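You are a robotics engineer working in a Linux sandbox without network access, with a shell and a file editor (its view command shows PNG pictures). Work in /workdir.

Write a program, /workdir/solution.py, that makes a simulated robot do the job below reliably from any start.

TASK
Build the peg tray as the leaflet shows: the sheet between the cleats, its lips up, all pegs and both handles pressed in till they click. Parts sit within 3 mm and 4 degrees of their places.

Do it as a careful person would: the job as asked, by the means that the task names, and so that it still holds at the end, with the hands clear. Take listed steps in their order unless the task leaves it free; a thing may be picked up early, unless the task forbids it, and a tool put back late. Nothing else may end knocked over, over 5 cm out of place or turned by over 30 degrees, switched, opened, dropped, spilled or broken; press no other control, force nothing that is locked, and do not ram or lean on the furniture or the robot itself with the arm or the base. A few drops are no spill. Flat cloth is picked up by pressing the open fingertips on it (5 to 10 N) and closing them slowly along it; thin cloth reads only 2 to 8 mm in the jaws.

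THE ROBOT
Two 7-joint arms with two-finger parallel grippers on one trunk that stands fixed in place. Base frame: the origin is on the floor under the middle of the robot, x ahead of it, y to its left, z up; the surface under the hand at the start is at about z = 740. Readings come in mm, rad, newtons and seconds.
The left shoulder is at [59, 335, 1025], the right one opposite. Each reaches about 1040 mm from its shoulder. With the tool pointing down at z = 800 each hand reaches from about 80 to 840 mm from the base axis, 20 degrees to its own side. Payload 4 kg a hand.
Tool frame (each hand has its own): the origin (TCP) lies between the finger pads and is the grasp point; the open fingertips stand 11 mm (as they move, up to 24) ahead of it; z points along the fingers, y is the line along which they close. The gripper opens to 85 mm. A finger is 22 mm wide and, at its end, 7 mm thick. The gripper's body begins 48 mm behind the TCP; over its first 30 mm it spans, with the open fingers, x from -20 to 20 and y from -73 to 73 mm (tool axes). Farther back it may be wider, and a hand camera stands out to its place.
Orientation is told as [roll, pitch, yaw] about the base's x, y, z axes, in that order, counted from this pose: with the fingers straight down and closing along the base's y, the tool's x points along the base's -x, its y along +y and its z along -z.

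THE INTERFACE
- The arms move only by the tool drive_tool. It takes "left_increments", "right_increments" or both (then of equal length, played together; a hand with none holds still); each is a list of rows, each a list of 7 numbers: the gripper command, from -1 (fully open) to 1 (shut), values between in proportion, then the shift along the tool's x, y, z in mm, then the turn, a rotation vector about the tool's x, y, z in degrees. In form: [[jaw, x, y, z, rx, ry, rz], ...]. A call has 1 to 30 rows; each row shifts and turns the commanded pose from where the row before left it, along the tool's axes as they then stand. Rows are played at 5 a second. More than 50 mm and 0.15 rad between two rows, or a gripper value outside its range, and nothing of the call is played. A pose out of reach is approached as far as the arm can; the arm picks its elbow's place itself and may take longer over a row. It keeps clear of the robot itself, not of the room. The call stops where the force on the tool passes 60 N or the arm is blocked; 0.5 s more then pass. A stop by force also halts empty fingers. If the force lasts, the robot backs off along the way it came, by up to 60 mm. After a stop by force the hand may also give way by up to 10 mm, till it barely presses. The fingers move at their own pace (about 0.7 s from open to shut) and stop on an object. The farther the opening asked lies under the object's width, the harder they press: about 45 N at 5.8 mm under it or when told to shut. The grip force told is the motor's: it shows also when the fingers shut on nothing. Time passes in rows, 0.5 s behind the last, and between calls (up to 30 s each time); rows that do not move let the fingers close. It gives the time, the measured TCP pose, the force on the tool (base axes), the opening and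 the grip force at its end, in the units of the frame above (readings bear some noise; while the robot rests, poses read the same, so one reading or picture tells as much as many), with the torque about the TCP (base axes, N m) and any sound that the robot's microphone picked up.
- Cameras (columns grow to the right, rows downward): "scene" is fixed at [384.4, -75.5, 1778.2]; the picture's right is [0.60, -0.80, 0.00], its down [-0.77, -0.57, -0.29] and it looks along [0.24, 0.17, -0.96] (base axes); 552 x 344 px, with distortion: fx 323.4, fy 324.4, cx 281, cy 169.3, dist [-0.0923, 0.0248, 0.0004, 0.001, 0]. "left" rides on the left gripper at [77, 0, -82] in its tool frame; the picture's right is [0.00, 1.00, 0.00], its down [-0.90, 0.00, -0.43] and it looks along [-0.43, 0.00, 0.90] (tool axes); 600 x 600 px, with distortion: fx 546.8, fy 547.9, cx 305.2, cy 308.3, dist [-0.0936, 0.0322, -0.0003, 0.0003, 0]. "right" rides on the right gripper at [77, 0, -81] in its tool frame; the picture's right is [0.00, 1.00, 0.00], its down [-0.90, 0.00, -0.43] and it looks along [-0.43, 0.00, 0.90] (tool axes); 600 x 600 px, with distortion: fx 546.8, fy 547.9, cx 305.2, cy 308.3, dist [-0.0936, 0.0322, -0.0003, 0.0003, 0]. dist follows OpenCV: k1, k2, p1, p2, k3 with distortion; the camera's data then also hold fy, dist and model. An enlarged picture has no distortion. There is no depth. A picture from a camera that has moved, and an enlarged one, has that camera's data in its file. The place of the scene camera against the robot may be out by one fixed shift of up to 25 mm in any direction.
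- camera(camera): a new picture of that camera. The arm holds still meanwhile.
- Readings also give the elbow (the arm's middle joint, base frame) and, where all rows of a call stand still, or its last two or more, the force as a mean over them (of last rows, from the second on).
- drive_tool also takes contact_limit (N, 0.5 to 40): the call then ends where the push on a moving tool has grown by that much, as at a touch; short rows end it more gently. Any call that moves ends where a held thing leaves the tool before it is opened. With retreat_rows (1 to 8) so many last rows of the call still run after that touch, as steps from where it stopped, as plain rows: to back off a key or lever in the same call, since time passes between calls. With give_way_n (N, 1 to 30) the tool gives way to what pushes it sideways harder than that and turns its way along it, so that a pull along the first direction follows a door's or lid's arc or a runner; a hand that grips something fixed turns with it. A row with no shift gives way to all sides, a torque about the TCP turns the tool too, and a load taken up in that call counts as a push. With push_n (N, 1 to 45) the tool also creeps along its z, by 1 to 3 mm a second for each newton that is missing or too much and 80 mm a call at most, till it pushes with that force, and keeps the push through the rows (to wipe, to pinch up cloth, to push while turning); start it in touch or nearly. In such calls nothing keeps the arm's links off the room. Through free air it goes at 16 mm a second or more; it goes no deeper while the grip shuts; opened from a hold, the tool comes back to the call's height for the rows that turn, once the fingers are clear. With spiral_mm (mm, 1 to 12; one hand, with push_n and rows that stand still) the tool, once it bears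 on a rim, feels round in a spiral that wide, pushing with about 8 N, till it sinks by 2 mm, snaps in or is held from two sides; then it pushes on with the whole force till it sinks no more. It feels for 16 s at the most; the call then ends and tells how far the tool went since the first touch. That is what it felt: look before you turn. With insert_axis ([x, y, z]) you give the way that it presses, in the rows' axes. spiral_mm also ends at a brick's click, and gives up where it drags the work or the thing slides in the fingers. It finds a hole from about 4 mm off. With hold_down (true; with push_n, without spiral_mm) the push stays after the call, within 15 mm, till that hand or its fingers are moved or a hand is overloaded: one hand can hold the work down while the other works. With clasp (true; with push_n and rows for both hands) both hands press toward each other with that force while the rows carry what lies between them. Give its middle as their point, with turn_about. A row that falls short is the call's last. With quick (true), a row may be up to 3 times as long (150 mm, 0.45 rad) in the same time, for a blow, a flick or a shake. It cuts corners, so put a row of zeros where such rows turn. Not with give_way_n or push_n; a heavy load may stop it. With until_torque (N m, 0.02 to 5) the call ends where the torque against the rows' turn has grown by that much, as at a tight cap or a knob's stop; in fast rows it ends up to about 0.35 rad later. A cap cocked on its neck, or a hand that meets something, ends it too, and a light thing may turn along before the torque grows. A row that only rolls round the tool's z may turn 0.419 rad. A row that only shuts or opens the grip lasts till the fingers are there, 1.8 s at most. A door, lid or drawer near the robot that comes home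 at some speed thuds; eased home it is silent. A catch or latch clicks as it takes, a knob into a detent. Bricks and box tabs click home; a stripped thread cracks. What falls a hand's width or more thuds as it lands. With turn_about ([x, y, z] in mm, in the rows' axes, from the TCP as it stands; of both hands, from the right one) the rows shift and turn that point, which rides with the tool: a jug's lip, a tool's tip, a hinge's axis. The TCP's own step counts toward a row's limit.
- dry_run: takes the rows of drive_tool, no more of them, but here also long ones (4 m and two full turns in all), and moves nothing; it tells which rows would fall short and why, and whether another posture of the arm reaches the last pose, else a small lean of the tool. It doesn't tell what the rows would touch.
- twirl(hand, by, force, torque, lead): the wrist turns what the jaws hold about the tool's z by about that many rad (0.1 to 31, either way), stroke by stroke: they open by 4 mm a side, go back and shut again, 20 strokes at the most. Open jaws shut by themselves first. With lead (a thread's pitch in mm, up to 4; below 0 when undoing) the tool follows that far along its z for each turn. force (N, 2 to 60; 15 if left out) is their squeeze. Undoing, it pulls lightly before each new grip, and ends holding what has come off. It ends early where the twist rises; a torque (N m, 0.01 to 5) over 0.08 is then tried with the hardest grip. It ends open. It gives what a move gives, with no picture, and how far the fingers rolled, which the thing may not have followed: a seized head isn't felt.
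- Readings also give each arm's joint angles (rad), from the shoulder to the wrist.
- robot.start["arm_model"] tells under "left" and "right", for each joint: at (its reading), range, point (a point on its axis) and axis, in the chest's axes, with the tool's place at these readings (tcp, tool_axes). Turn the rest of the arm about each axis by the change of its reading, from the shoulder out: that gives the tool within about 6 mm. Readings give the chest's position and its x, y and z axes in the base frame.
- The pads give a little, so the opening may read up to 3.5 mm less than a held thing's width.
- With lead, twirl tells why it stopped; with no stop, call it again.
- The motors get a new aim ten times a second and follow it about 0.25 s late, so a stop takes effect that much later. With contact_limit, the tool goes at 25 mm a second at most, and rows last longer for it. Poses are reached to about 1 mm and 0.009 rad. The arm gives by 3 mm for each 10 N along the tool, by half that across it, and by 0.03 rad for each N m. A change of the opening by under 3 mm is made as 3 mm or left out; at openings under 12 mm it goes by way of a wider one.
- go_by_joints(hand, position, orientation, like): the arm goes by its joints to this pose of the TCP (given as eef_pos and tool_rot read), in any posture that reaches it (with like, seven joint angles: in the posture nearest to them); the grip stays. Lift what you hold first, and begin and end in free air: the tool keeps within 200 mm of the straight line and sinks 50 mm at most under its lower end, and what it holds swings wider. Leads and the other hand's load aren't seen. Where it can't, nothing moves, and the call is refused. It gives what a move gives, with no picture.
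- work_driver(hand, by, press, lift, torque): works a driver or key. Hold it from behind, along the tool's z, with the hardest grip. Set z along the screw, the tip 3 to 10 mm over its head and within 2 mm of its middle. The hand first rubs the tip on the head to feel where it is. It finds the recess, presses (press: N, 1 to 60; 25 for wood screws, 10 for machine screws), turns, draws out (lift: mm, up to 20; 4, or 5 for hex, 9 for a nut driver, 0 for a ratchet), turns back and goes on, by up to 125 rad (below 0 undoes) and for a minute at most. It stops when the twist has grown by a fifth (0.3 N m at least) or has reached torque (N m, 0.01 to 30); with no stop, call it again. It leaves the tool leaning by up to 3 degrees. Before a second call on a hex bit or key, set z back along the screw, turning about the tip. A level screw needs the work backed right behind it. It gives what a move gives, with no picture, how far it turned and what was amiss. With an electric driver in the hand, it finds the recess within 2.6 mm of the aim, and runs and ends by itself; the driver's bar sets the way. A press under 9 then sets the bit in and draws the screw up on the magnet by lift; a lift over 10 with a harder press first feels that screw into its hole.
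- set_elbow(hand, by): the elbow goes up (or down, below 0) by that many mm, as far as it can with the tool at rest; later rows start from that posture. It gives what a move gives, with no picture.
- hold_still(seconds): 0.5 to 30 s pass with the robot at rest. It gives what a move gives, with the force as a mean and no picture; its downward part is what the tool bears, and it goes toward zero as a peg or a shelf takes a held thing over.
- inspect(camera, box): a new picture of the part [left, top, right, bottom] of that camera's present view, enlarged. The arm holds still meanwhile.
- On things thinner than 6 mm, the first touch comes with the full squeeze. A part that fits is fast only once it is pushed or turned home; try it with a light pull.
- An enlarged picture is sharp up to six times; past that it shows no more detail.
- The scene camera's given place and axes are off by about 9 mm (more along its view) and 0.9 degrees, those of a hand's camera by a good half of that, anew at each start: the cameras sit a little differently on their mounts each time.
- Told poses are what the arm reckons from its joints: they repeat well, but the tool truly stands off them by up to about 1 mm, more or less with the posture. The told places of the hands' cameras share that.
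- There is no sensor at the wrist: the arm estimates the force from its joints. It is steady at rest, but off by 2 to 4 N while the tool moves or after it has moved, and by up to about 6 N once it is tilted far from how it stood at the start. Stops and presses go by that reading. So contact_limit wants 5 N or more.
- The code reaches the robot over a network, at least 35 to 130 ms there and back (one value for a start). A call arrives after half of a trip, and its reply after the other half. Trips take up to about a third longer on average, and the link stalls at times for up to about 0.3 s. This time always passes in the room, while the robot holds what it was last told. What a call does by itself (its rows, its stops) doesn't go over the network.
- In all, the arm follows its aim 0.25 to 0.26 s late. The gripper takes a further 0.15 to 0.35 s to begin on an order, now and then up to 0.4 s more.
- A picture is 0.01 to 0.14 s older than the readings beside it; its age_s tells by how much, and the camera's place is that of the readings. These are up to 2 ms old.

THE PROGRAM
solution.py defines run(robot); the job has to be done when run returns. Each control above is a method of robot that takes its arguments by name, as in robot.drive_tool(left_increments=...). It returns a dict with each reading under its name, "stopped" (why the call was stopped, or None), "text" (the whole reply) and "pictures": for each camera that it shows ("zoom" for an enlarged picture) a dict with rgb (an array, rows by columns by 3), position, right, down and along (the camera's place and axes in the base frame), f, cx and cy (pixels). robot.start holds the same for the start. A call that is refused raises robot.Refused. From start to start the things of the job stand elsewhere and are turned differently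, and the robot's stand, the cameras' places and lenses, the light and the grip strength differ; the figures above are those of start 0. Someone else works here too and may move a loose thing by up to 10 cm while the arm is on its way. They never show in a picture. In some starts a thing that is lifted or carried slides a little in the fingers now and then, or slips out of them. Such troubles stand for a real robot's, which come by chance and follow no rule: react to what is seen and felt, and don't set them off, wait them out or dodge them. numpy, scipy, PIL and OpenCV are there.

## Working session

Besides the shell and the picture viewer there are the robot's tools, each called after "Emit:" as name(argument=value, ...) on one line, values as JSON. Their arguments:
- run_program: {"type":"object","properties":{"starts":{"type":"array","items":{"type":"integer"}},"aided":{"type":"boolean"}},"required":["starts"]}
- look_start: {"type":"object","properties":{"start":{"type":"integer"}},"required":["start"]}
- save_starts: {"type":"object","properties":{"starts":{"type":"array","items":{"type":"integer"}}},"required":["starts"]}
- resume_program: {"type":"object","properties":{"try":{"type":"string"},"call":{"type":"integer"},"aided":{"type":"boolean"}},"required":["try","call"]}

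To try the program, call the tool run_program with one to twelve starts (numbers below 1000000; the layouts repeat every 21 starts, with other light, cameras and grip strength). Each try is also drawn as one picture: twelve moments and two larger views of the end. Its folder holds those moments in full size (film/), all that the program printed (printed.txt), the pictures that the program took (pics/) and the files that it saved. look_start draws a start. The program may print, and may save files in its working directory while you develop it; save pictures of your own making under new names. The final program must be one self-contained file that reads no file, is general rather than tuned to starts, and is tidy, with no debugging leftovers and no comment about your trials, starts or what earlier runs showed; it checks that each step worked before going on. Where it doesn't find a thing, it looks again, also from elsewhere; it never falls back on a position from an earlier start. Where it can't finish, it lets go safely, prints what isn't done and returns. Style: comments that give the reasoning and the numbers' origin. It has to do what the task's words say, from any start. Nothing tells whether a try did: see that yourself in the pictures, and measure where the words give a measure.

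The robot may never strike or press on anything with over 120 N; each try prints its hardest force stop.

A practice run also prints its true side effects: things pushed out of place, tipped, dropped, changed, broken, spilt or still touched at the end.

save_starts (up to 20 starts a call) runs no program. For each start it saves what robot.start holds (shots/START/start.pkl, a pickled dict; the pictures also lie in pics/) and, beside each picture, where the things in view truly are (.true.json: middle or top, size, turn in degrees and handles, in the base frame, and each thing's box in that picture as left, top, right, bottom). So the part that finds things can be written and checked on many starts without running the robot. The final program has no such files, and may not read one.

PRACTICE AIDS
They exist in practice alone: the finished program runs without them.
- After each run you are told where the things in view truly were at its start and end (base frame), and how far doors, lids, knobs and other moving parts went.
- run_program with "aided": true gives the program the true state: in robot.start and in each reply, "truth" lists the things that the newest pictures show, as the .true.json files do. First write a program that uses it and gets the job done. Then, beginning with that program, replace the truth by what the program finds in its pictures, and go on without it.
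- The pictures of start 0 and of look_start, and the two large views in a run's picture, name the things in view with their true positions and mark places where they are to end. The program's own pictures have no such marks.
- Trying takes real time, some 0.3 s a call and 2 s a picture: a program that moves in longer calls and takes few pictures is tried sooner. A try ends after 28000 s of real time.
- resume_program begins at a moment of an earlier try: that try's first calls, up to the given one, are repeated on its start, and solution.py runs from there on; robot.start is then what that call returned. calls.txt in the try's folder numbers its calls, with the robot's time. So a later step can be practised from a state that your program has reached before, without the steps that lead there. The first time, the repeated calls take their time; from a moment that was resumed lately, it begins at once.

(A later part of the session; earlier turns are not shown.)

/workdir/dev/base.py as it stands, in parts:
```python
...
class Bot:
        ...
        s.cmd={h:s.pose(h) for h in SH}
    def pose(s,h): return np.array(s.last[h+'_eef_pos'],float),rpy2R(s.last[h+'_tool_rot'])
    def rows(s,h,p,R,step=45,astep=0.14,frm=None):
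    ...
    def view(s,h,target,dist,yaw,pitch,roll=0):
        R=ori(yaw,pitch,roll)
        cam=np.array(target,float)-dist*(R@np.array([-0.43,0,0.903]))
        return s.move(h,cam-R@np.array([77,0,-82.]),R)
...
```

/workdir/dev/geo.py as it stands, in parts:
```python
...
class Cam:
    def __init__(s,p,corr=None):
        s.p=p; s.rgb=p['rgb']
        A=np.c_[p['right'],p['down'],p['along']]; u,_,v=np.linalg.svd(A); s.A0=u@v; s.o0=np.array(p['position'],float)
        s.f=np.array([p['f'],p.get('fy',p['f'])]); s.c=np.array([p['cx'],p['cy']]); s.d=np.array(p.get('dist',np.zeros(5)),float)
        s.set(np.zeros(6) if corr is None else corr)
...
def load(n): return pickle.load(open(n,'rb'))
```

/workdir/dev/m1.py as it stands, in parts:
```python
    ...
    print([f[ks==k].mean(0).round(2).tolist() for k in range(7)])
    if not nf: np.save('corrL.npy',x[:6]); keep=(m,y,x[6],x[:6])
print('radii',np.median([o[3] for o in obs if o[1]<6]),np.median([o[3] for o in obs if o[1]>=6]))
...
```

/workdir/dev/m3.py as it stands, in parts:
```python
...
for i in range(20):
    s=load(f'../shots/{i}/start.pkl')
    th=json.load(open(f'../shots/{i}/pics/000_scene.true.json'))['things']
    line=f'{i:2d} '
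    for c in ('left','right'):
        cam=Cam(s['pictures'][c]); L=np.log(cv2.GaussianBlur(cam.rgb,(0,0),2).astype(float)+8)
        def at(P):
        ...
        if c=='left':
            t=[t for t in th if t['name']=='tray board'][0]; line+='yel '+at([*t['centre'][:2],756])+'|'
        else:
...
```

View /tmp/a.png

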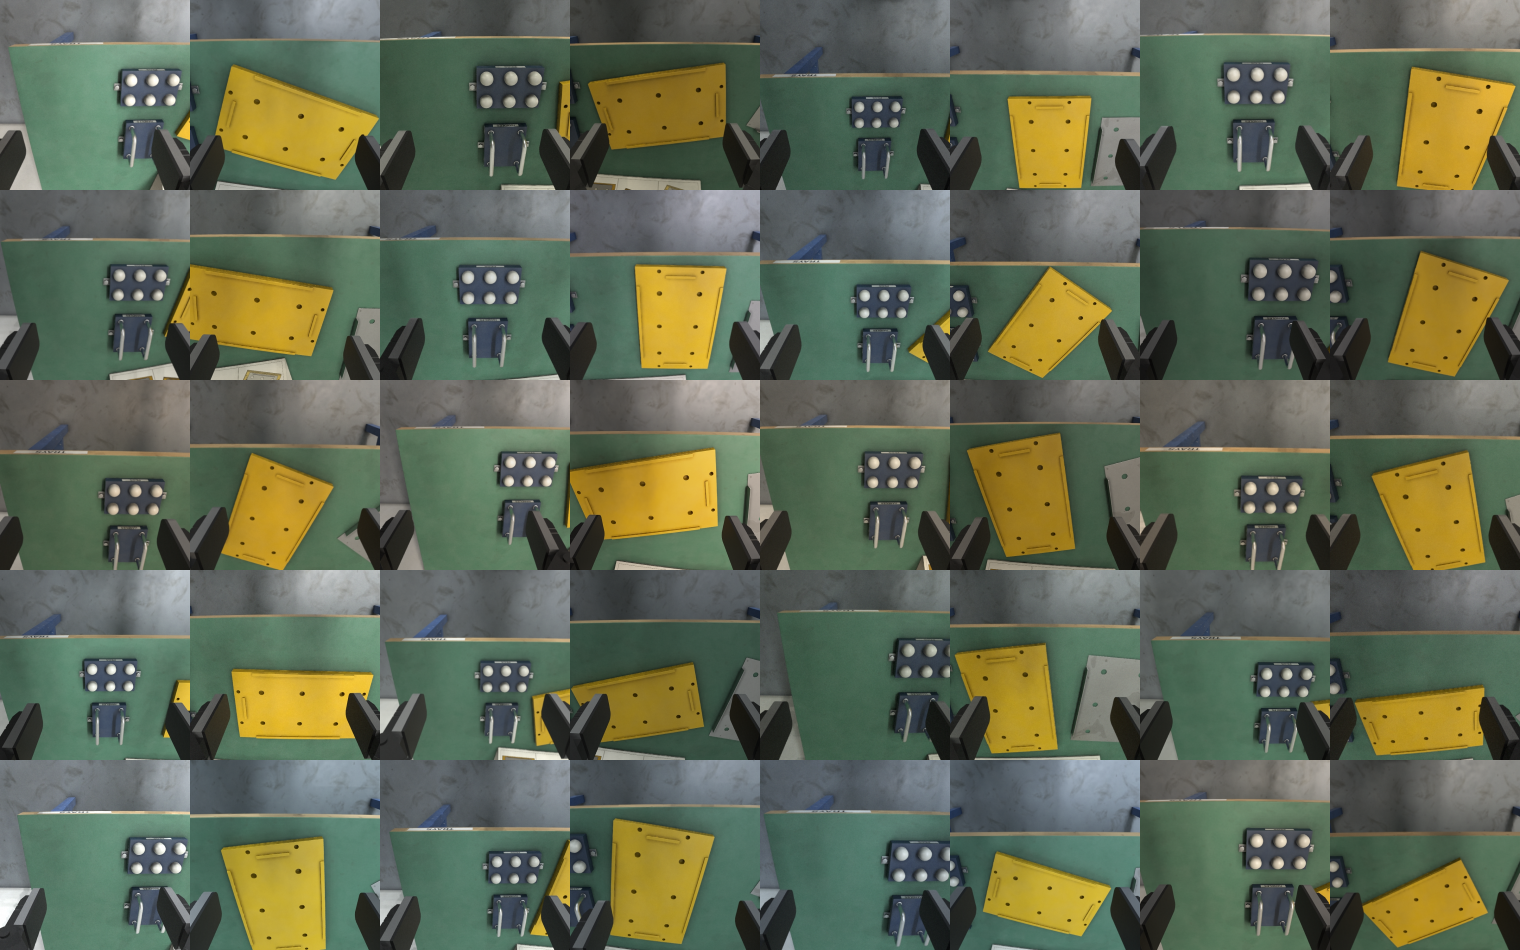

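```bash
mkdir -p /workdir/src; cd /workdir/src; cat > 1_head.py <<'EOF'
"""Builds the peg tray in the leaflet's order: sheet, six pegs, two handles.

Lengths are in mm, angles in rad, poses are 4 x 4 matrices in the base frame.
A part's own origin lies where it meets the face that it sits on, z up; the
long side of board, sheet and handle is x.
"""
import itertools

import cv2
import numpy as np
from scipy.ndimage import map_coordinates, maximum_filter
from scipy.optimize import least_squares
from scipy.spatial.transform import Rotation

DEG = np.pi / 180
UP = np.array([0.0, 0.0, 1.0])

# The parts' sizes, measured in the hand cameras' pictures and by touch.
TABLE_Z = 740.0
BOARD_Z = TABLE_Z + 16.0
STAND_Z = TABLE_Z + 18.0
BOARD_HALF = np.array([168.0, 105.0])
SHEET_HALF = np.array([140.0, 95.0])
SHEET_THICK = 1.5
LIP_Y = SHEET_HALF[1] - SHEET_THICK / 2
PEG_HOLES = np.array([[x, y, 0.0] for x in (-100, 0, 100) for y in (-49, 49)])
HANDLE_HOLES = np.array([[x, y, 0.0] for x in (-157, 157) for y in (-50, 50)])
PEG_HOLE_R, HANDLE_HOLE_R, SHEET_HOLE_R = 6.4, 4.3, 7.0
HEAD_R, HEAD_SIDE, HEAD_TOP, STEM_R, STEM_LONG = 13.0, 12.0, 20.0, 6.0, 13.0
BAR_R, BAR_Z, LEG_X, BEND_R, COLLAR_R, PIN_R, PIN_LONG = 5.0, 43.0, 50.0, 10.0, 6.5, 4.0, 12.0

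# The robot: shoulders from the task, link lengths from its arm model.
SHOULDER = {"left": np.array([59.0, 335.0, 1025.0]), "right": np.array([59.0, -335.0, 1025.0])}
WRIST_BACK = 309.4      # from the TCP back to the wrist's bend
ARM_REACH = 712.0       # shoulder to wrist; 735 is dead straight and can't be steered
FINGERTIP = 23.5        # ahead of the TCP at openings under 40 mm
POINTING_DOWN = np.diag([-1.0, 1.0, -1.0])
CAMERA_LEAN = 25.5 * DEG    # between the fingers and the hand camera's line of sight


class Setback(Exception):
    """A step didn't work; it may work when it is begun again."""


def wrap(angle):
    return (angle + np.pi) % (2 * np.pi) - np.pi


def unit(v):
    return v / np.maximum(np.linalg.norm(v, axis=-1, keepdims=True), 1e-9)


def turn(vector):
    return Rotation.from_rotvec(vector).as_matrix()


def pose(position=(0, 0, 0), axes=np.eye(3)):
    out = np.eye(4)
    out[:3, :3], out[:3, 3] = axes, position
    return out


def upright(x, y, z, yaw=0.0):
    return pose((x, y, z), turn(yaw * UP))


def yaw_of(frame):
    return np.arctan2(frame[1, 0], frame[0, 0])


def tilt_of(frame):
    return np.arccos(np.clip(frame[2, 2], -1, 1))


def apply(frame, points):
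    return np.asarray(points, float) @ frame[:3, :3].T + frame[:3, 3]


def inverse(frame):
    return pose(-frame[:3, :3].T @ frame[:3, 3], frame[:3, :3].T)


def shifted(frame, by):
    return pose(frame[:3, 3] + by, frame[:3, :3])


def nudged(frame, six):
    """The frame, moved along and turned about its own axes."""
    return frame @ pose(six[:3], turn(six[3:]))


def gap(a, b):
    """Distance and angle between two poses."""
    return (np.linalg.norm(a[:3, 3] - b[:3, 3]),
            Rotation.from_matrix(a[:3, :3].T @ b[:3, :3]).magnitude())


def circle(count):
    a = np.linspace(0, 2 * np.pi, count, endpoint=False)
    return np.stack([np.cos(a), np.sin(a), 0 * a], -1)


def grid(xs, ys, z=0.0):
    return np.array([[x, y, z] for x in xs for y in ys], float)


EOF
cat > 2_view.py <<'EOF'
# ---------------------------------------------------------------- pictures

def told_frame(picture):
    u, _, v = np.linalg.svd(np.c_[picture["right"], picture["down"], picture["along"]])
    return pose(picture["position"], u @ v)


class View:
    """One picture with the geometry of its camera."""

    def __init__(self, picture, mount_error=np.zeros(6), tool=None, opening=85.0):
        self.rgb = np.asarray(picture["rgb"], np.float32)
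        self.size = np.array(self.rgb.shape[1::-1])
        self.told = told_frame(picture)
        self.frame = nudged(self.told, mount_error)
        self.focal = np.array([picture["f"], picture.get("fy", picture["f"])])
        self.centre = np.array([picture["cx"], picture["cy"]])
        self.lens = np.asarray(picture.get("dist", np.zeros(5)), float)
        self.tool, self.opening = tool, opening
        soft = cv2.GaussianBlur(self.rgb, (0, 0), 0.7)
        self.slopes = np.concatenate([np.gradient(soft, axis=1), np.gradient(soft, axis=0)], -1)
        # Ratios of colours hold under any light; the 8 keeps the grain of black out.
        self.log = np.log(soft + 8)

    @property
    def eye(self):
        return self.frame[:3, 3]

    def _distort(self, n):
        x, y = n[..., 0], n[..., 1]
        r = x * x + y * y
        k1, k2, p1, p2, k3 = self.lens
        g = 1 + r * (k1 + r * (k2 + r * k3))
        return np.stack([x * g + 2 * p1 * x * y + p2 * (r + 2 * x * x),
                         y * g + p1 * (r + 2 * y * y) + 2 * p2 * x * y], -1)

    def pixel(self, points):
        q = (np.asarray(points, float) - self.eye) @ self.frame[:3, :3]
        n = np.clip(q[..., :2] / np.maximum(q[..., 2:], 1e-3), -2, 2)
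        return self._distort(n) * self.focal + self.centre

    def ray(self, pixels):
        wanted = (np.asarray(pixels, float) - self.centre) / self.focal
        n = wanted.copy()
        for _ in range(8):
            n += wanted - self._distort(n)
        return unit(np.concatenate([n, np.ones(n.shape[:-1] + (1,))], -1) @ self.frame[:3, :3].T)

    def at_height(self, pixels, z):
        d = self.ray(pixels)
        return self.eye + d * ((z - self.eye[2]) / np.minimum(d[..., 2:], -0.05))

    def scale(self, point):
        """Pixels for each mm at that point."""
        return self.focal[0] / max((point - self.eye) @ self.frame[:3, 2], 1.0)

    def shows(self, points, margin=1.5):
        """Which points lie in the picture and aren't behind the hand's own fingers."""
        points = np.asarray(points, float)
        px = self.pixel(points)
        seen = np.all((px > 3) & (px < self.size - 4), -1)
        if self.tool is None:
            return seen
        to_tool = inverse(self.tool)
        eye = apply(to_tool, self.eye)
        way = apply(to_tool, points) - eye + 1e-9
        half = self.opening / 2
        # The fingers swing on 57 mm links, so their tips draw back as they open.
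        tip = FINGERTIP - 57 + np.sqrt(57 ** 2 - (half - 5) ** 2)
        boxes = [([-11, half, tip - 38], [11, half + 7, tip]),
                 ([-8, half, tip - 45], [8, half + 16, tip - 6]),
                 ([-14, 0, -200], [14, 75, tip - 42])]
        for (low, high), side in itertools.product(boxes, (1, -1)):
            a = ((np.array(low) - margin) * [1, side, 1] - eye) / way
            b = ((np.array(high) + margin) * [1, side, 1] - eye) / way
            enter, leave = np.minimum(a, b).max(-1), np.maximum(a, b).min(-1)
            seen &= ~((enter < leave) & (enter < 1) & (leave > 0))
        return seen

    @staticmethod
    def _sample(image, pixels):
        flat = np.asarray(pixels).reshape(-1, 2).T[::-1]
        out = [map_coordinates(image[..., c], flat, order=1, mode="nearest")
               for c in range(image.shape[2])]
        return np.stack(out, -1).reshape(np.shape(pixels)[:-1] + (-1,))

    def colour(self, points):
        return self._sample(self.log, self.pixel(points))

    def edge_strength(self, pixels, normals):
        """Change of colour for each pixel across an edge, whichever side is the brighter."""
        s = self._sample(self.slopes, pixels)
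        return np.linalg.norm(s[..., :3] * normals[..., :1] + s[..., 3:] * normals[..., 1:], axis=-1)

    def best_shift(self, pixels, normals, reach):
        """The shift that lays an outline on the picture's edges."""
        steps = np.arange(-np.ceil(reach), np.ceil(reach) + 1)
        shifts = grid(steps, steps)[:, :2]
        strength = self.edge_strength(pixels + shifts[:, None], normals)
        # The root lets an edge all the way round count for more than a short, hard one.
        return shifts[np.sqrt(strength).mean(1).argmax()]

    def edges(self, pixels, normals, reach):
        """The edge across each outline point, and whether there is one."""
        steps = np.arange(-reach, reach + 0.01, 0.25)
        strength = self.edge_strength(pixels[:, None] + normals[:, None] * steps[:, None],
                                      normals[:, None])
        peak = strength.max(1, keepdims=True)
        near = abs(steps - steps[strength.argmax(1)][:, None]) <= 1.25
        weight = np.maximum(strength - 0.7 * peak, 1e-9) * near
        offset = (weight * steps).sum(1) / weight.sum(1)
        found = (peak[:, 0] > 4) & (abs(offset) < reach - 0.4)    # grain gives up to 3
        return pixels + normals * offset[:, None], found

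    def from_above(self, z, step):
        """The picture laid out on the table's plan at height z: points, colours, what's seen."""
        corners = self.at_height(grid((0, self.size[0]), (0, self.size[1]))[:, :2], z)
        low = np.maximum(corners.min(0)[:2], [380, -600])     # a little more than the table
        high = np.maximum(np.minimum(corners.max(0)[:2], [1150, 1000]), low + 4 * step)
        x, y = np.meshgrid(np.arange(low[0], high[0], step), np.arange(low[1], high[1], step))
        points = np.stack([x, y, 0 * x + z], -1)
        px = self.pixel(points).astype(np.float32)
        blur = max(0.4 * step * self.scale(points.mean((0, 1))), 0.3)
        colours = cv2.remap(cv2.GaussianBlur(self.log, (0, 0), min(blur, 3)), px[..., 0], px[..., 1],
                            cv2.INTER_LINEAR, borderMode=cv2.BORDER_REPLICATE)
        return points, colours, self.shows(points)


# With log colours, 2G - R - B is 0.5 on the table and 0.05 on grey; R - B is 1.3 on the board.
def is_yellow(c):
    return c[..., 0] - c[..., 2] > 0.6


def is_green(c):
    return (2 * c[..., 1] - c[..., 0] - c[..., 2] > 0.27) & ~is_yellow(c)


def is_grey(c):
    return ~is_green(c) & ~is_yellow(c)


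def spots(view, z, radius, most=24):
    """Round spots of that radius at height z that stand out from an even surround."""
    step = radius / 5
    points, colours, seen = view.from_above(z, step)
    r = np.hypot(*np.mgrid[-9:10, -9:10]) / 5
    disc, ring = [(k / k.sum()).astype(np.float32) for k in (r < 0.85, (r > 1.2) & (r < 1.6))]
    inner, outer = cv2.filter2D(colours, -1, disc), cv2.filter2D(colours, -1, ring)
    uneven = np.sqrt(np.maximum(cv2.filter2D(colours ** 2, -1, ring) - outer ** 2, 0).sum(-1))
    score = np.linalg.norm(inner - outer, axis=-1) / (uneven + 0.08) * seen
    peaks = (score == maximum_filter(score, 11)) & (score > 1.2)
    return points[peaks][np.argsort(-score[peaks])[:most]]


def rim(view, frame, hole, radius, reach):
    """The pixel of a hole's middle, sought within reach mm of its place in frame; or None."""
    ring = circle(40)
    middle = apply(frame, hole)
    seen = view.shows(apply(frame, hole + radius * ring))
    if seen.mean() < 0.7:
        return None
    ring = ring[seen]
    pixels = view.pixel(apply(frame, hole + radius * ring))
    along = view.pixel(apply(frame, hole + radius * ring + 0.1 * np.cross(UP, ring))) - pixels
    normals = unit(along[:, ::-1] * [1, -1])
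    scale = view.scale(middle)
    shift = view.best_shift(pixels, normals, reach * scale)
    edge, found = view.edges(pixels + shift, normals, 1.5 + 0.4 * scale)
    if found.sum() < 24:
        return None
    off, lines = ((edge - pixels) * normals).sum(1)[found], np.c_[normals, np.ones(len(ring))][found]
    fit = least_squares(lambda x: lines @ x - off, [*shift, 0], loss="cauchy", f_scale=0.3)
    if (abs(fit.fun) < 0.5 + 0.1 * scale).sum() < 24 or abs(fit.x[2]) > 0.7 + 0.4 * scale:
        return None
    return view.pixel(middle) + fit.x[:2]


# How far each of a pose's six numbers may stray in a fit: free, or held.
FLAT = np.array([50, 50, 1e-3, 1e-6, 1e-6, 1.0])
LOOSE = np.array([50, 50, 50, 1.0, 1.0, 1.0])


class Plate:
    """The board or the sheet: a flat thing that is known by its holes and its colour."""

    def __init__(self, holes, radii, inside, own_colour, outside):
        self.holes, self.radii = holes, np.array(radii)
        self.inside, self.own_colour, self.outside = inside, own_colour, outside

    def likeness(self, view, frames):
        """For each frame, how well the colours agree with the plate lying there (up to 1)."""
        total = 0
        for samples, sign in ((self.inside, 1), (self.outside, -1)):
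            points = np.einsum("fij,sj->fsi", frames[:, :3, :3], samples) + frames[:, None, :3, 3]
            seen = view.shows(points)
            agree = np.where(self.own_colour(view.colour(points)), sign, -sign) * seen
            total = total + agree.sum(1) / (seen.sum(1) + 0.1 * len(samples)) / 2
        return total

    def search(self, view, z):
        """The plate's pose anywhere in the picture, or None: each pair of spots is tried
        as each pair of holes, and further holes and the colours decide."""
        found = np.concatenate([spots(view, z, r, 14) for r in set(self.radii)])
        frames = []
        for a, b in itertools.combinations(found, 2):
            span = np.linalg.norm(b - a)
            for p, q in itertools.permutations(self.holes, 2):
                # Half a turn changes nothing; 4 % covers a camera that isn't calibrated yet.
                if tuple(p + q) >= tuple(-p - q) and abs(np.linalg.norm(q - p) - span) < 0.04 * span:
                    axes = turn(UP * (np.arctan2(*(b - a)[1::-1]) - np.arctan2(*(q - p)[1::-1])))
                    frames.append(pose((a + b) / 2 - axes @ (p + q) / 2, axes))
        if not frames:
            return None
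        frames = np.array(frames)
        holes = np.einsum("fij,sj->fsi", frames[:, :3, :3], self.holes) + frames[:, None, :3, 3]
        hits = (np.linalg.norm(holes[:, :, None] - found, axis=-1).min(2) < 5).sum(1)
        likeness = self.likeness(view, frames)
        best = np.argmax(likeness + 0.08 * hits)
        if likeness[best] + 0.08 * hits[best] < 0.8:
            return None
        return self.measure(view, frames[best], reach=6)[0]

    def sightings(self, view, frame, reach):
        """Hole numbers with the pixels at which these holes are seen."""
        found = {i: rim(view, frame, hole, radius, reach)
                 for i, (hole, radius) in enumerate(zip(self.holes, self.radii))}
        return {i: px for i, px in found.items() if px is not None}

    def measure(self, view, frame, reach=3, freedom=FLAT, least=2):
        """The pose fitted to the holes near frame's, with the holes used; or (None, {})."""
        seen = self.sightings(view, frame, reach)
        while len(seen) >= least:
            holes, pixels = self.holes[list(seen)], np.array(list(seen.values()))
            fit = least_squares(
                lambda x: np.r_[(view.pixel(apply(nudged(frame, x * freedom), holes)) - pixels).ravel(), x],
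                np.zeros(6), method="lm")
            fitted = nudged(frame, fit.x * freedom)
            miss = np.hypot(*fit.fun[:-6].reshape(-1, 2).T) / view.scale(fitted[:3, 3])
            if miss.max() < 0.15 * reach + 0.01 * np.ptp(holes, axis=0).max():
                return fitted, seen
            del seen[list(seen)[miss.argmax()]]
        return None, {}


def border(half):
    """Points along a rectangle's sides."""
    return np.r_[grid(np.linspace(-half[0], half[0], 11), (-half[1], half[1])),
                 grid((-half[0], half[0]), np.linspace(-half[1], half[1], 9)[1:-1])]


# The board is judged by its ends, which the sheet leaves bare.
BOARD = Plate(np.r_[PEG_HOLES, HANDLE_HOLES], [PEG_HOLE_R] * 6 + [HANDLE_HOLE_R] * 4,
              grid((-162, -151, 151, 162), (-95, -80, -65, -25, 0, 25, 65, 80, 95)), is_yellow,
              border(BOARD_HALF + 22))
SHEET = Plate(PEG_HOLES, [SHEET_HOLE_R] * 6, border(SHEET_HALF - [8, 22]), is_grey,
              border(SHEET_HALF + [8, 22]))


EOF
cd /workdir/dev; cat > t1.py <<'EOF'
import pickle,json,time,sys
exec(open('../src/1_head.py').read()+open('../src/2_view.py').read())
np.set_printoptions(precision=2,suppress=True,linewidth=200)
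def tool(s,h): return pose(s[h+'_eef_pos'],Rotation.from_euler('xyz',s[h+'_tool_rot']).as_matrix()@POINTING_DOWN)
def rep(v,P,z,t):
    t0=time.time(); f=P.search(v,z)
    if f is None: return 'none'
    f,seen=P.measure(v,f,5)
    if f is None: return 'lost'
    return '%s %.1f n=%d like %.2f %.1fs'%(f[:2,3]-t[:2],np.degrees(wrap(2*(yaw_of(f)-np.radians(t[2])))/2),len(seen),P.likeness(v,f[None])[0],time.time()-t0)
for i in range(20):
    s=pickle.load(open(f'../shots/{i}/start.pkl','rb'))
    th={t['name']:[*t['centre'][:2],t['yaw']] for t in json.load(open(f'../shots/{i}/pics/000_scene.true.json'))['things']}
    out=[]
    for h in ('left','right'):
        v=View(s['pictures'][h],tool=tool(s,h)); out+=[rep(v,BOARD,BOARD_Z,th['tray board']),rep(v,SHEET,741.5,th['facing sheet'])]
    print(i,out)
corr=np.load('corrL.npy')
for n in ['003_start0/Lb%d'%k for k in range(7)]+['003_start0/Ls%d'%k for k in range(4)]+['002_start0/leaf','006_start0/laid']:
    p,s,_=pickle.load(open(f'../runs/{n}.pkl','rb')); v=View(p,corr,tool(s,'left'),s['left_opening'])
    print(n,rep(v,BOARD,BOARD_Z,[682,187,-110.5]),'|',rep(v,SHEET,741.5,[685,534,174.2]),'|',rep(v,SHEET,758,[682,187,-110.5]))
EOF
python3 t1.py
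```

```text
0 ['[5.03 0.28] -0.5 n=8 like 0.86 1.5s', 'none', 'none', 'none']
1 ['[-3.83 -0.38] 0.5 n=9 like 0.85 1.9s', 'none', 'none', 'none']
2 ['[5.69 3.81] -0.2 n=2 like 0.85 1.3s', 'none', 'none', 'none']
3 ['[6.09 3.74] 0.7 n=7 like 0.84 0.9s', 'none', 'none', 'none']
4 ['[ 9.72 -7.47] -1.0 n=8 like 0.87 1.2s', 'none', 'none', 'none']
5 ['[-2.16 -3.8 ] 0.6 n=10 like 0.90 1.3s', 'none', 'none', 'none']
6 ['[ 0.99 -4.79] -0.1 n=9 like 0.88 1.2s', 'none', 'none', 'none']
7 ['[1.56 1.46] 0.8 n=9 like 0.87 1.2s', 'none', 'none', 'none']
8 ['[-2.38  3.73] -0.5 n=9 like 0.86 1.2s', 'none', 'none', 'none']
9 ['[ 2.37 -4.65] 0.1 n=9 like 0.87 1.2s', 'none', 'none', 'none']
10 ['[12.47 -0.23] -0.7 n=10 like 0.90 1.3s', 'none', 'none', 'none']
11 ['[ 3.13 -1.04] -0.5 n=4 like 0.85 1.0s', 'none', 'none', 'none']
12 ['[-7.72  1.75] 0.3 n=4 like 0.77 1.1s', 'none', 'none', 'none']
13 ['[-7.18  5.7 ] 0.6 n=7 like 0.87 1.2s', 'none', 'none', 'none']
14 ['[-6.64  3.08] -0.8 n=8 like 0.84 1.2s', '[-5.35  0.26] -0.1 n=3 like 0.85 0.3s', 'none', 'none']
15 ['[-5.65 -5.8 ] 1.2 n=9 like 0.76 1.3s', 'none', 'none', 'none']
16 ['[-1.41  0.17] -0.1 n=7 like 0.85 0.9s', 'none', 'none', 'none']
17 ['[6.   6.64] 0.3 n=9 like 0.87 1.1s', 'none', 'none', 'none']
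18 ['[-2.37 -0.78] 0.2 n=10 like 0.89 1.4s', 'none', 'none', 'none']
19 ['[-1.32  4.43] -0.1 n=10 like 0.87 1.6s', 'none', 'none', 'none']
003_start0/Lb0 [-0.09 -0.42] 0.0 n=10 like 0.90 1.1s | none | none
003_start0/Lb1 [ 0.19 -1.39] 0.0 n=10 like 0.90 1.3s | none | none
003_start0/Lb2 [ 0.37 -1.  ] -0.0 n=9 like 0.90 1.3s | none | none
003_start0/Lb3 [-0.05 -0.83] -0.1 n=10 like 0.89 1.0s | none | none
003_start0/Lb4 [-0.42 -1.21] -0.1 n=8 like 0.85 0.8s | none | none
003_start0/Lb5 [-0.2  -0.47] -0.0 n=10 like 0.89 1.3s | none | none
003_start0/Lb6 [ 0.42 -0.08] 0.1 n=10 like 0.75 1.1s | none | none
003_start0/Ls0 none | [-0.55 -0.91] 0.1 n=6 like 0.91 0.2s | none
003_start0/Ls1 none | [-0.09 -1.61] -0.0 n=6 like 0.90 0.3s | none
003_start0/Ls2 none | [ 0.15 -2.53] -0.1 n=6 like 0.90 0.3s | none
003_start0/Ls3 none | [ 0.05 -1.65] 0.1 n=6 like 0.91 0.2s | none
002_start0/leaf [-1.67 -0.85] -0.0 n=3 like 0.76 2.3s | none | none
006_start0/laid [ 0.55 -1.98] -0.1 n=10 like 0.90 1.1s | none | [ 0.93 -3.01] -0.4 n=6 like 0.89 0.3s
```

```bash
cd /workdir/src; cat > 3_solid.py <<'EOF'
def lathe(profile, at=(0, 0, 0)):
    """Points of a round, convex piece with this (radius, height) profile."""
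    return np.concatenate([circle(48) * r + z * UP for r, z in profile]) + at


def rod(a, b):
    """Points of a piece of the handle's wire from a to b, with round ends."""
    ball = lathe([(BAR_R * np.cos(t), BAR_R * np.sin(t)) for t in np.linspace(-90, 90, 13) * DEG])
    return np.r_[ball + a, ball + b]


class Solid:
    """A peg or a handle: convex pieces whose outline is laid on the edges in a picture."""

    def __init__(self, body, pins):
        self.body, self.pins = body, pins

    def outline(self, view, frame, sunk):
        """Points (own axes) where the line of sight grazes it, and the outline's normals there.
        The pins of a sunk part are in their holes."""
        hulls = []
        for piece in self.body + ([] if sunk else self.pins):
            px = view.pixel(apply(frame, piece))
            order = cv2.convexHull(px.astype(np.float32), returnPoints=False)[:, 0]
            sides = np.roll(px[order], -1, 0) - px[order]
            hulls.append((piece[order], px[order], sides, unit(sides[:, ::-1] * [1, -1])))
        spacing = max(1.5 * view.scale(frame[:3, 3]), 2.0)
        points, normals = [], []
        for own, (corners, px, sides, outward) in enumerate(hulls):
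            run = np.r_[0, np.cumsum(np.linalg.norm(sides, axis=1))]
            at = np.arange(0, run[-1], spacing)
            k = np.searchsorted(run, at, "right") - 1
            part = ((at - run[k]) / np.maximum(run[k + 1] - run[k], 1e-9))[:, None]
            here = px[k] + part * sides[k]
            free = np.ones(len(at), bool)
            for other, (_, px2, _, outward2) in enumerate(hulls):
                if other != own:
                    free &= (here @ outward2.T - (px2 * outward2).sum(1)).max(1) > -0.1
            points.append((corners[k] + part * (np.roll(corners, -1, 0)[k] - corners[k]))[free])
            normals.append(outward[k][free])
        points, normals = np.concatenate(points), np.concatenate(normals)
        seen = view.shows(apply(frame, points))
        return points[seen], normals[seen]

    def fit(self, views, frame, freedom, reach=3.0, sunk=False):
        """The pose that fits the outline, and the share of the outline that lies on an edge.

        reach is how many mm off frame may be; freedom is how far each of its six numbers
        may stray. Only the first view is trusted for the place: a further one, from the
        other hand, may be off by some 2 mm and mainly tells the turn.
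        """
        x = np.zeros(6 + 2 * len(views))

        def seen_at(x, v, points):
            slack = x[6 + 2 * v:8 + 2 * v] * (2.0 * views[v].scale(frame[:3, 3]) if v else 0)
            return views[v].pixel(apply(nudged(frame, x[:6] * freedom), points)) + slack

        for first, window in ((True, 1.2), (False, 0.8), (False, 0.4)):
            matches, count = [], 0
            for v, view in enumerate(views):
                points, normals = self.outline(view, nudged(frame, x[:6] * freedom), sunk)
                if len(points) < 8:
                    return frame, 0.0
                pixels, scale = seen_at(x, v, points), view.scale(frame[:3, 3])
                if first:
                    some = slice(None, None, 1 + len(points) // 80)
                    pixels = pixels + view.best_shift(pixels[some], normals[some], reach * scale)
                edge, found = view.edges(pixels, normals, 1.5 + window * scale)
                matches.append((v, points[found], normals[found], edge[found]))
                count += len(points)

            def misses(x):
                return np.concatenate([((seen_at(x, v, points) - edge) * normals).sum(1)
                                       for v, points, normals, edge in matches])

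            # Least squares, weighted anew each time so that stray edges count little.
            weight = np.ones(len(misses(x)))
            for _ in range(4):
                x = least_squares(lambda x: np.r_[misses(x) * weight, x], x, method="lm").x
                weight = 1 / np.sqrt(1 + (misses(x) / (0.7 if first else 0.4)) ** 2)
        on_edge = abs(misses(x)) < 0.6 + 0.1 * views[0].scale(frame[:3, 3])
        return nudged(frame, x[:6] * freedom), on_edge.sum() / count


def make_peg():
    dome = [(HEAD_R * np.cos(t), HEAD_SIDE + (HEAD_TOP - HEAD_SIDE) * np.sin(t))
            for t in np.linspace(0, 90, 9) * DEG]
    stem = [(STEM_R, 0), (STEM_R, 1.5 - STEM_LONG), (STEM_R - 1.5, -STEM_LONG)]
    return Solid([lathe([(HEAD_R, 0)] + dome)], [lathe(stem)])


def make_handle():
    bend = [np.array([LEG_X - BEND_R + BEND_R * np.sin(t), 0, BAR_Z - BEND_R + BEND_R * np.cos(t)])
            for t in np.linspace(0, 90, 5) * DEG] + [np.array([LEG_X, 0, BAR_R])]
    line = [p * [-1, 1, 1] for p in bend[::-1]] + bend
    feet = [(-LEG_X, 0, 0), (LEG_X, 0, 0)]
    pin = [(PIN_R, 0), (PIN_R, 1 - PIN_LONG), (PIN_R - 1, -PIN_LONG)]
    return Solid([rod(a, b) for a, b in zip(line, line[1:])]
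                 + [lathe([(COLLAR_R, 0), (COLLAR_R, 2)], at) for at in feet],
                 [lathe(pin, at) for at in feet])


PEG, HANDLE = make_peg(), make_handle()


EOF
cd ../dev; cat > lib.py <<'EOF'
import pickle,json,time,sys,glob,os
for _f in sorted(glob.glob('/workdir/src/[1-8]*.py')): exec(compile(open(_f).read(),_f,'exec'))
np.set_printoptions(precision=2,suppress=True,linewidth=200)
def tool(s,h): return pose(s[h+'_eef_pos'],Rotation.from_euler('xyz',s[h+'_tool_rot']).as_matrix()@POINTING_DOWN)
def ld(n,h=None,corr=np.zeros(6)):
    p,s,_=pickle.load(open(f'/workdir/runs/{n}.pkl','rb')); return View(p,corr,tool(s,h) if h else None,s[h+'_opening'] if h else 85)
def draw(v,items,im=None):
    im=v.rgb.astype(np.uint8).copy() if im is None else im
    for S,f,sunk in items:
        p,n=S.outline(v,f,sunk)
        for q in v.pixel(apply(f,p)): cv2.circle(im,(int(round(q[0]*16)),int(round(q[1]*16))),14,(255,0,0),-1,cv2.LINE_AA,4)
    return im
def save(ims,cols=3,name='/tmp/a.png'):
    ims=list(ims)
    while len(ims)%cols: ims.append(0*ims[0])
    cv2.imwrite(name,np.vstack([np.hstack(ims[k:k+cols]) for k in range(0,len(ims),cols)])[...,::-1])
def fmt(f): return '%s yaw %.1f tilt %.1f'%(f[:3,3],yaw_of(f)/DEG,tilt_of(f)/DEG)
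EOF
cat > t2.py <<'EOF'
from lib import *
cl=np.load('corrL.npy'); ims=[]
v=ld('005_start0/s1',None,cl); f=upright(569.5,-144,870); f,q=PEG.fit([v],f,np.array([5,5,5,.05,.05,1e-6]),4); print(fmt(f),q); ims.append(draw(v,[(PEG,f,False)]))
v=ld('005_start0/s3',None,cl); f=upright(664,-189,877); f,q=HANDLE.fit([v],f,np.array([5,5,5,.05,.05,.05]),4); print(fmt(f),q); ims.append(draw(v,[(HANDLE,f,False)]))
v=ld('003_start0/Rpegz'); f=upright(555,-148,758); f,q=PEG.fit([v],f,np.array([9,9,9,1e-6,1e-6,1e-6]),8,True); print(fmt(f),q); ims.append(draw(v,[(PEG,f,True)]))
v=ld('003_start0/Rh','right'); f=upright(740,-135,757); f,q=HANDLE.fit([v],f,np.array([9,9,9,.02,.02,.05]),8,True); print(fmt(f),q); ims.append(draw(v,[(HANDLE,f,True)]))
v=ld('005_start0/h0','right'); f=upright(740,-135,757); t=time.time(); f,q=HANDLE.fit([v],f,np.array([9,9,9,1e-6,1e-6,.05]),8,True); print(fmt(f),q,time.time()-t); ims.append(draw(v,[(HANDLE,f,True)]))
v=ld('005_start0/p0','right'); it=[]
for x in (555,605):
  for y in (-148,-100,-52):
    f,q=PEG.fit([v],upright(x,y,758),np.array([9,9,9,1e-6,1e-6,1e-6]),8,True); print(fmt(f),q); it.append((PEG,f,True))
ims.append(draw(v,it))
save(ims)
EOF
python3 t2.py
```

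```text
[ 569.78 -147.24  869.41] yaw 0.0 tilt 1.0 0.4444444444444444
[ 664.4  -194.37  876.13] yaw 2.5 tilt 1.6 0.5526315789473685
[ 560.37 -150.02  755.33] yaw -0.0 tilt 0.0 0.5333333333333333
[ 745.99 -138.56  755.64] yaw -0.5 tilt 1.2 0.5035714285714286
[ 736.12 -138.16  772.51] yaw 0.4 tilt 0.0 0.8164556962025317 0.08516240119934082
[ 554.93 -142.86  760.79] yaw -0.0 tilt 0.0 1.0
[554.11 -94.28 759.14] yaw 0.0 tilt 0.0 0.9016393442622951
[553.72 -45.72 760.28] yaw 0.0 tilt 0.0 0.8292682926829268
[ 605.18 -142.38  760.46] yaw 0.0 tilt 0.0 1.0
[604.72 -93.86 760.28] yaw -0.0 tilt 0.0 0.8032786885245902
[604.4  -44.75 759.38] yaw 0.0 tilt 0.0 0.8125
```

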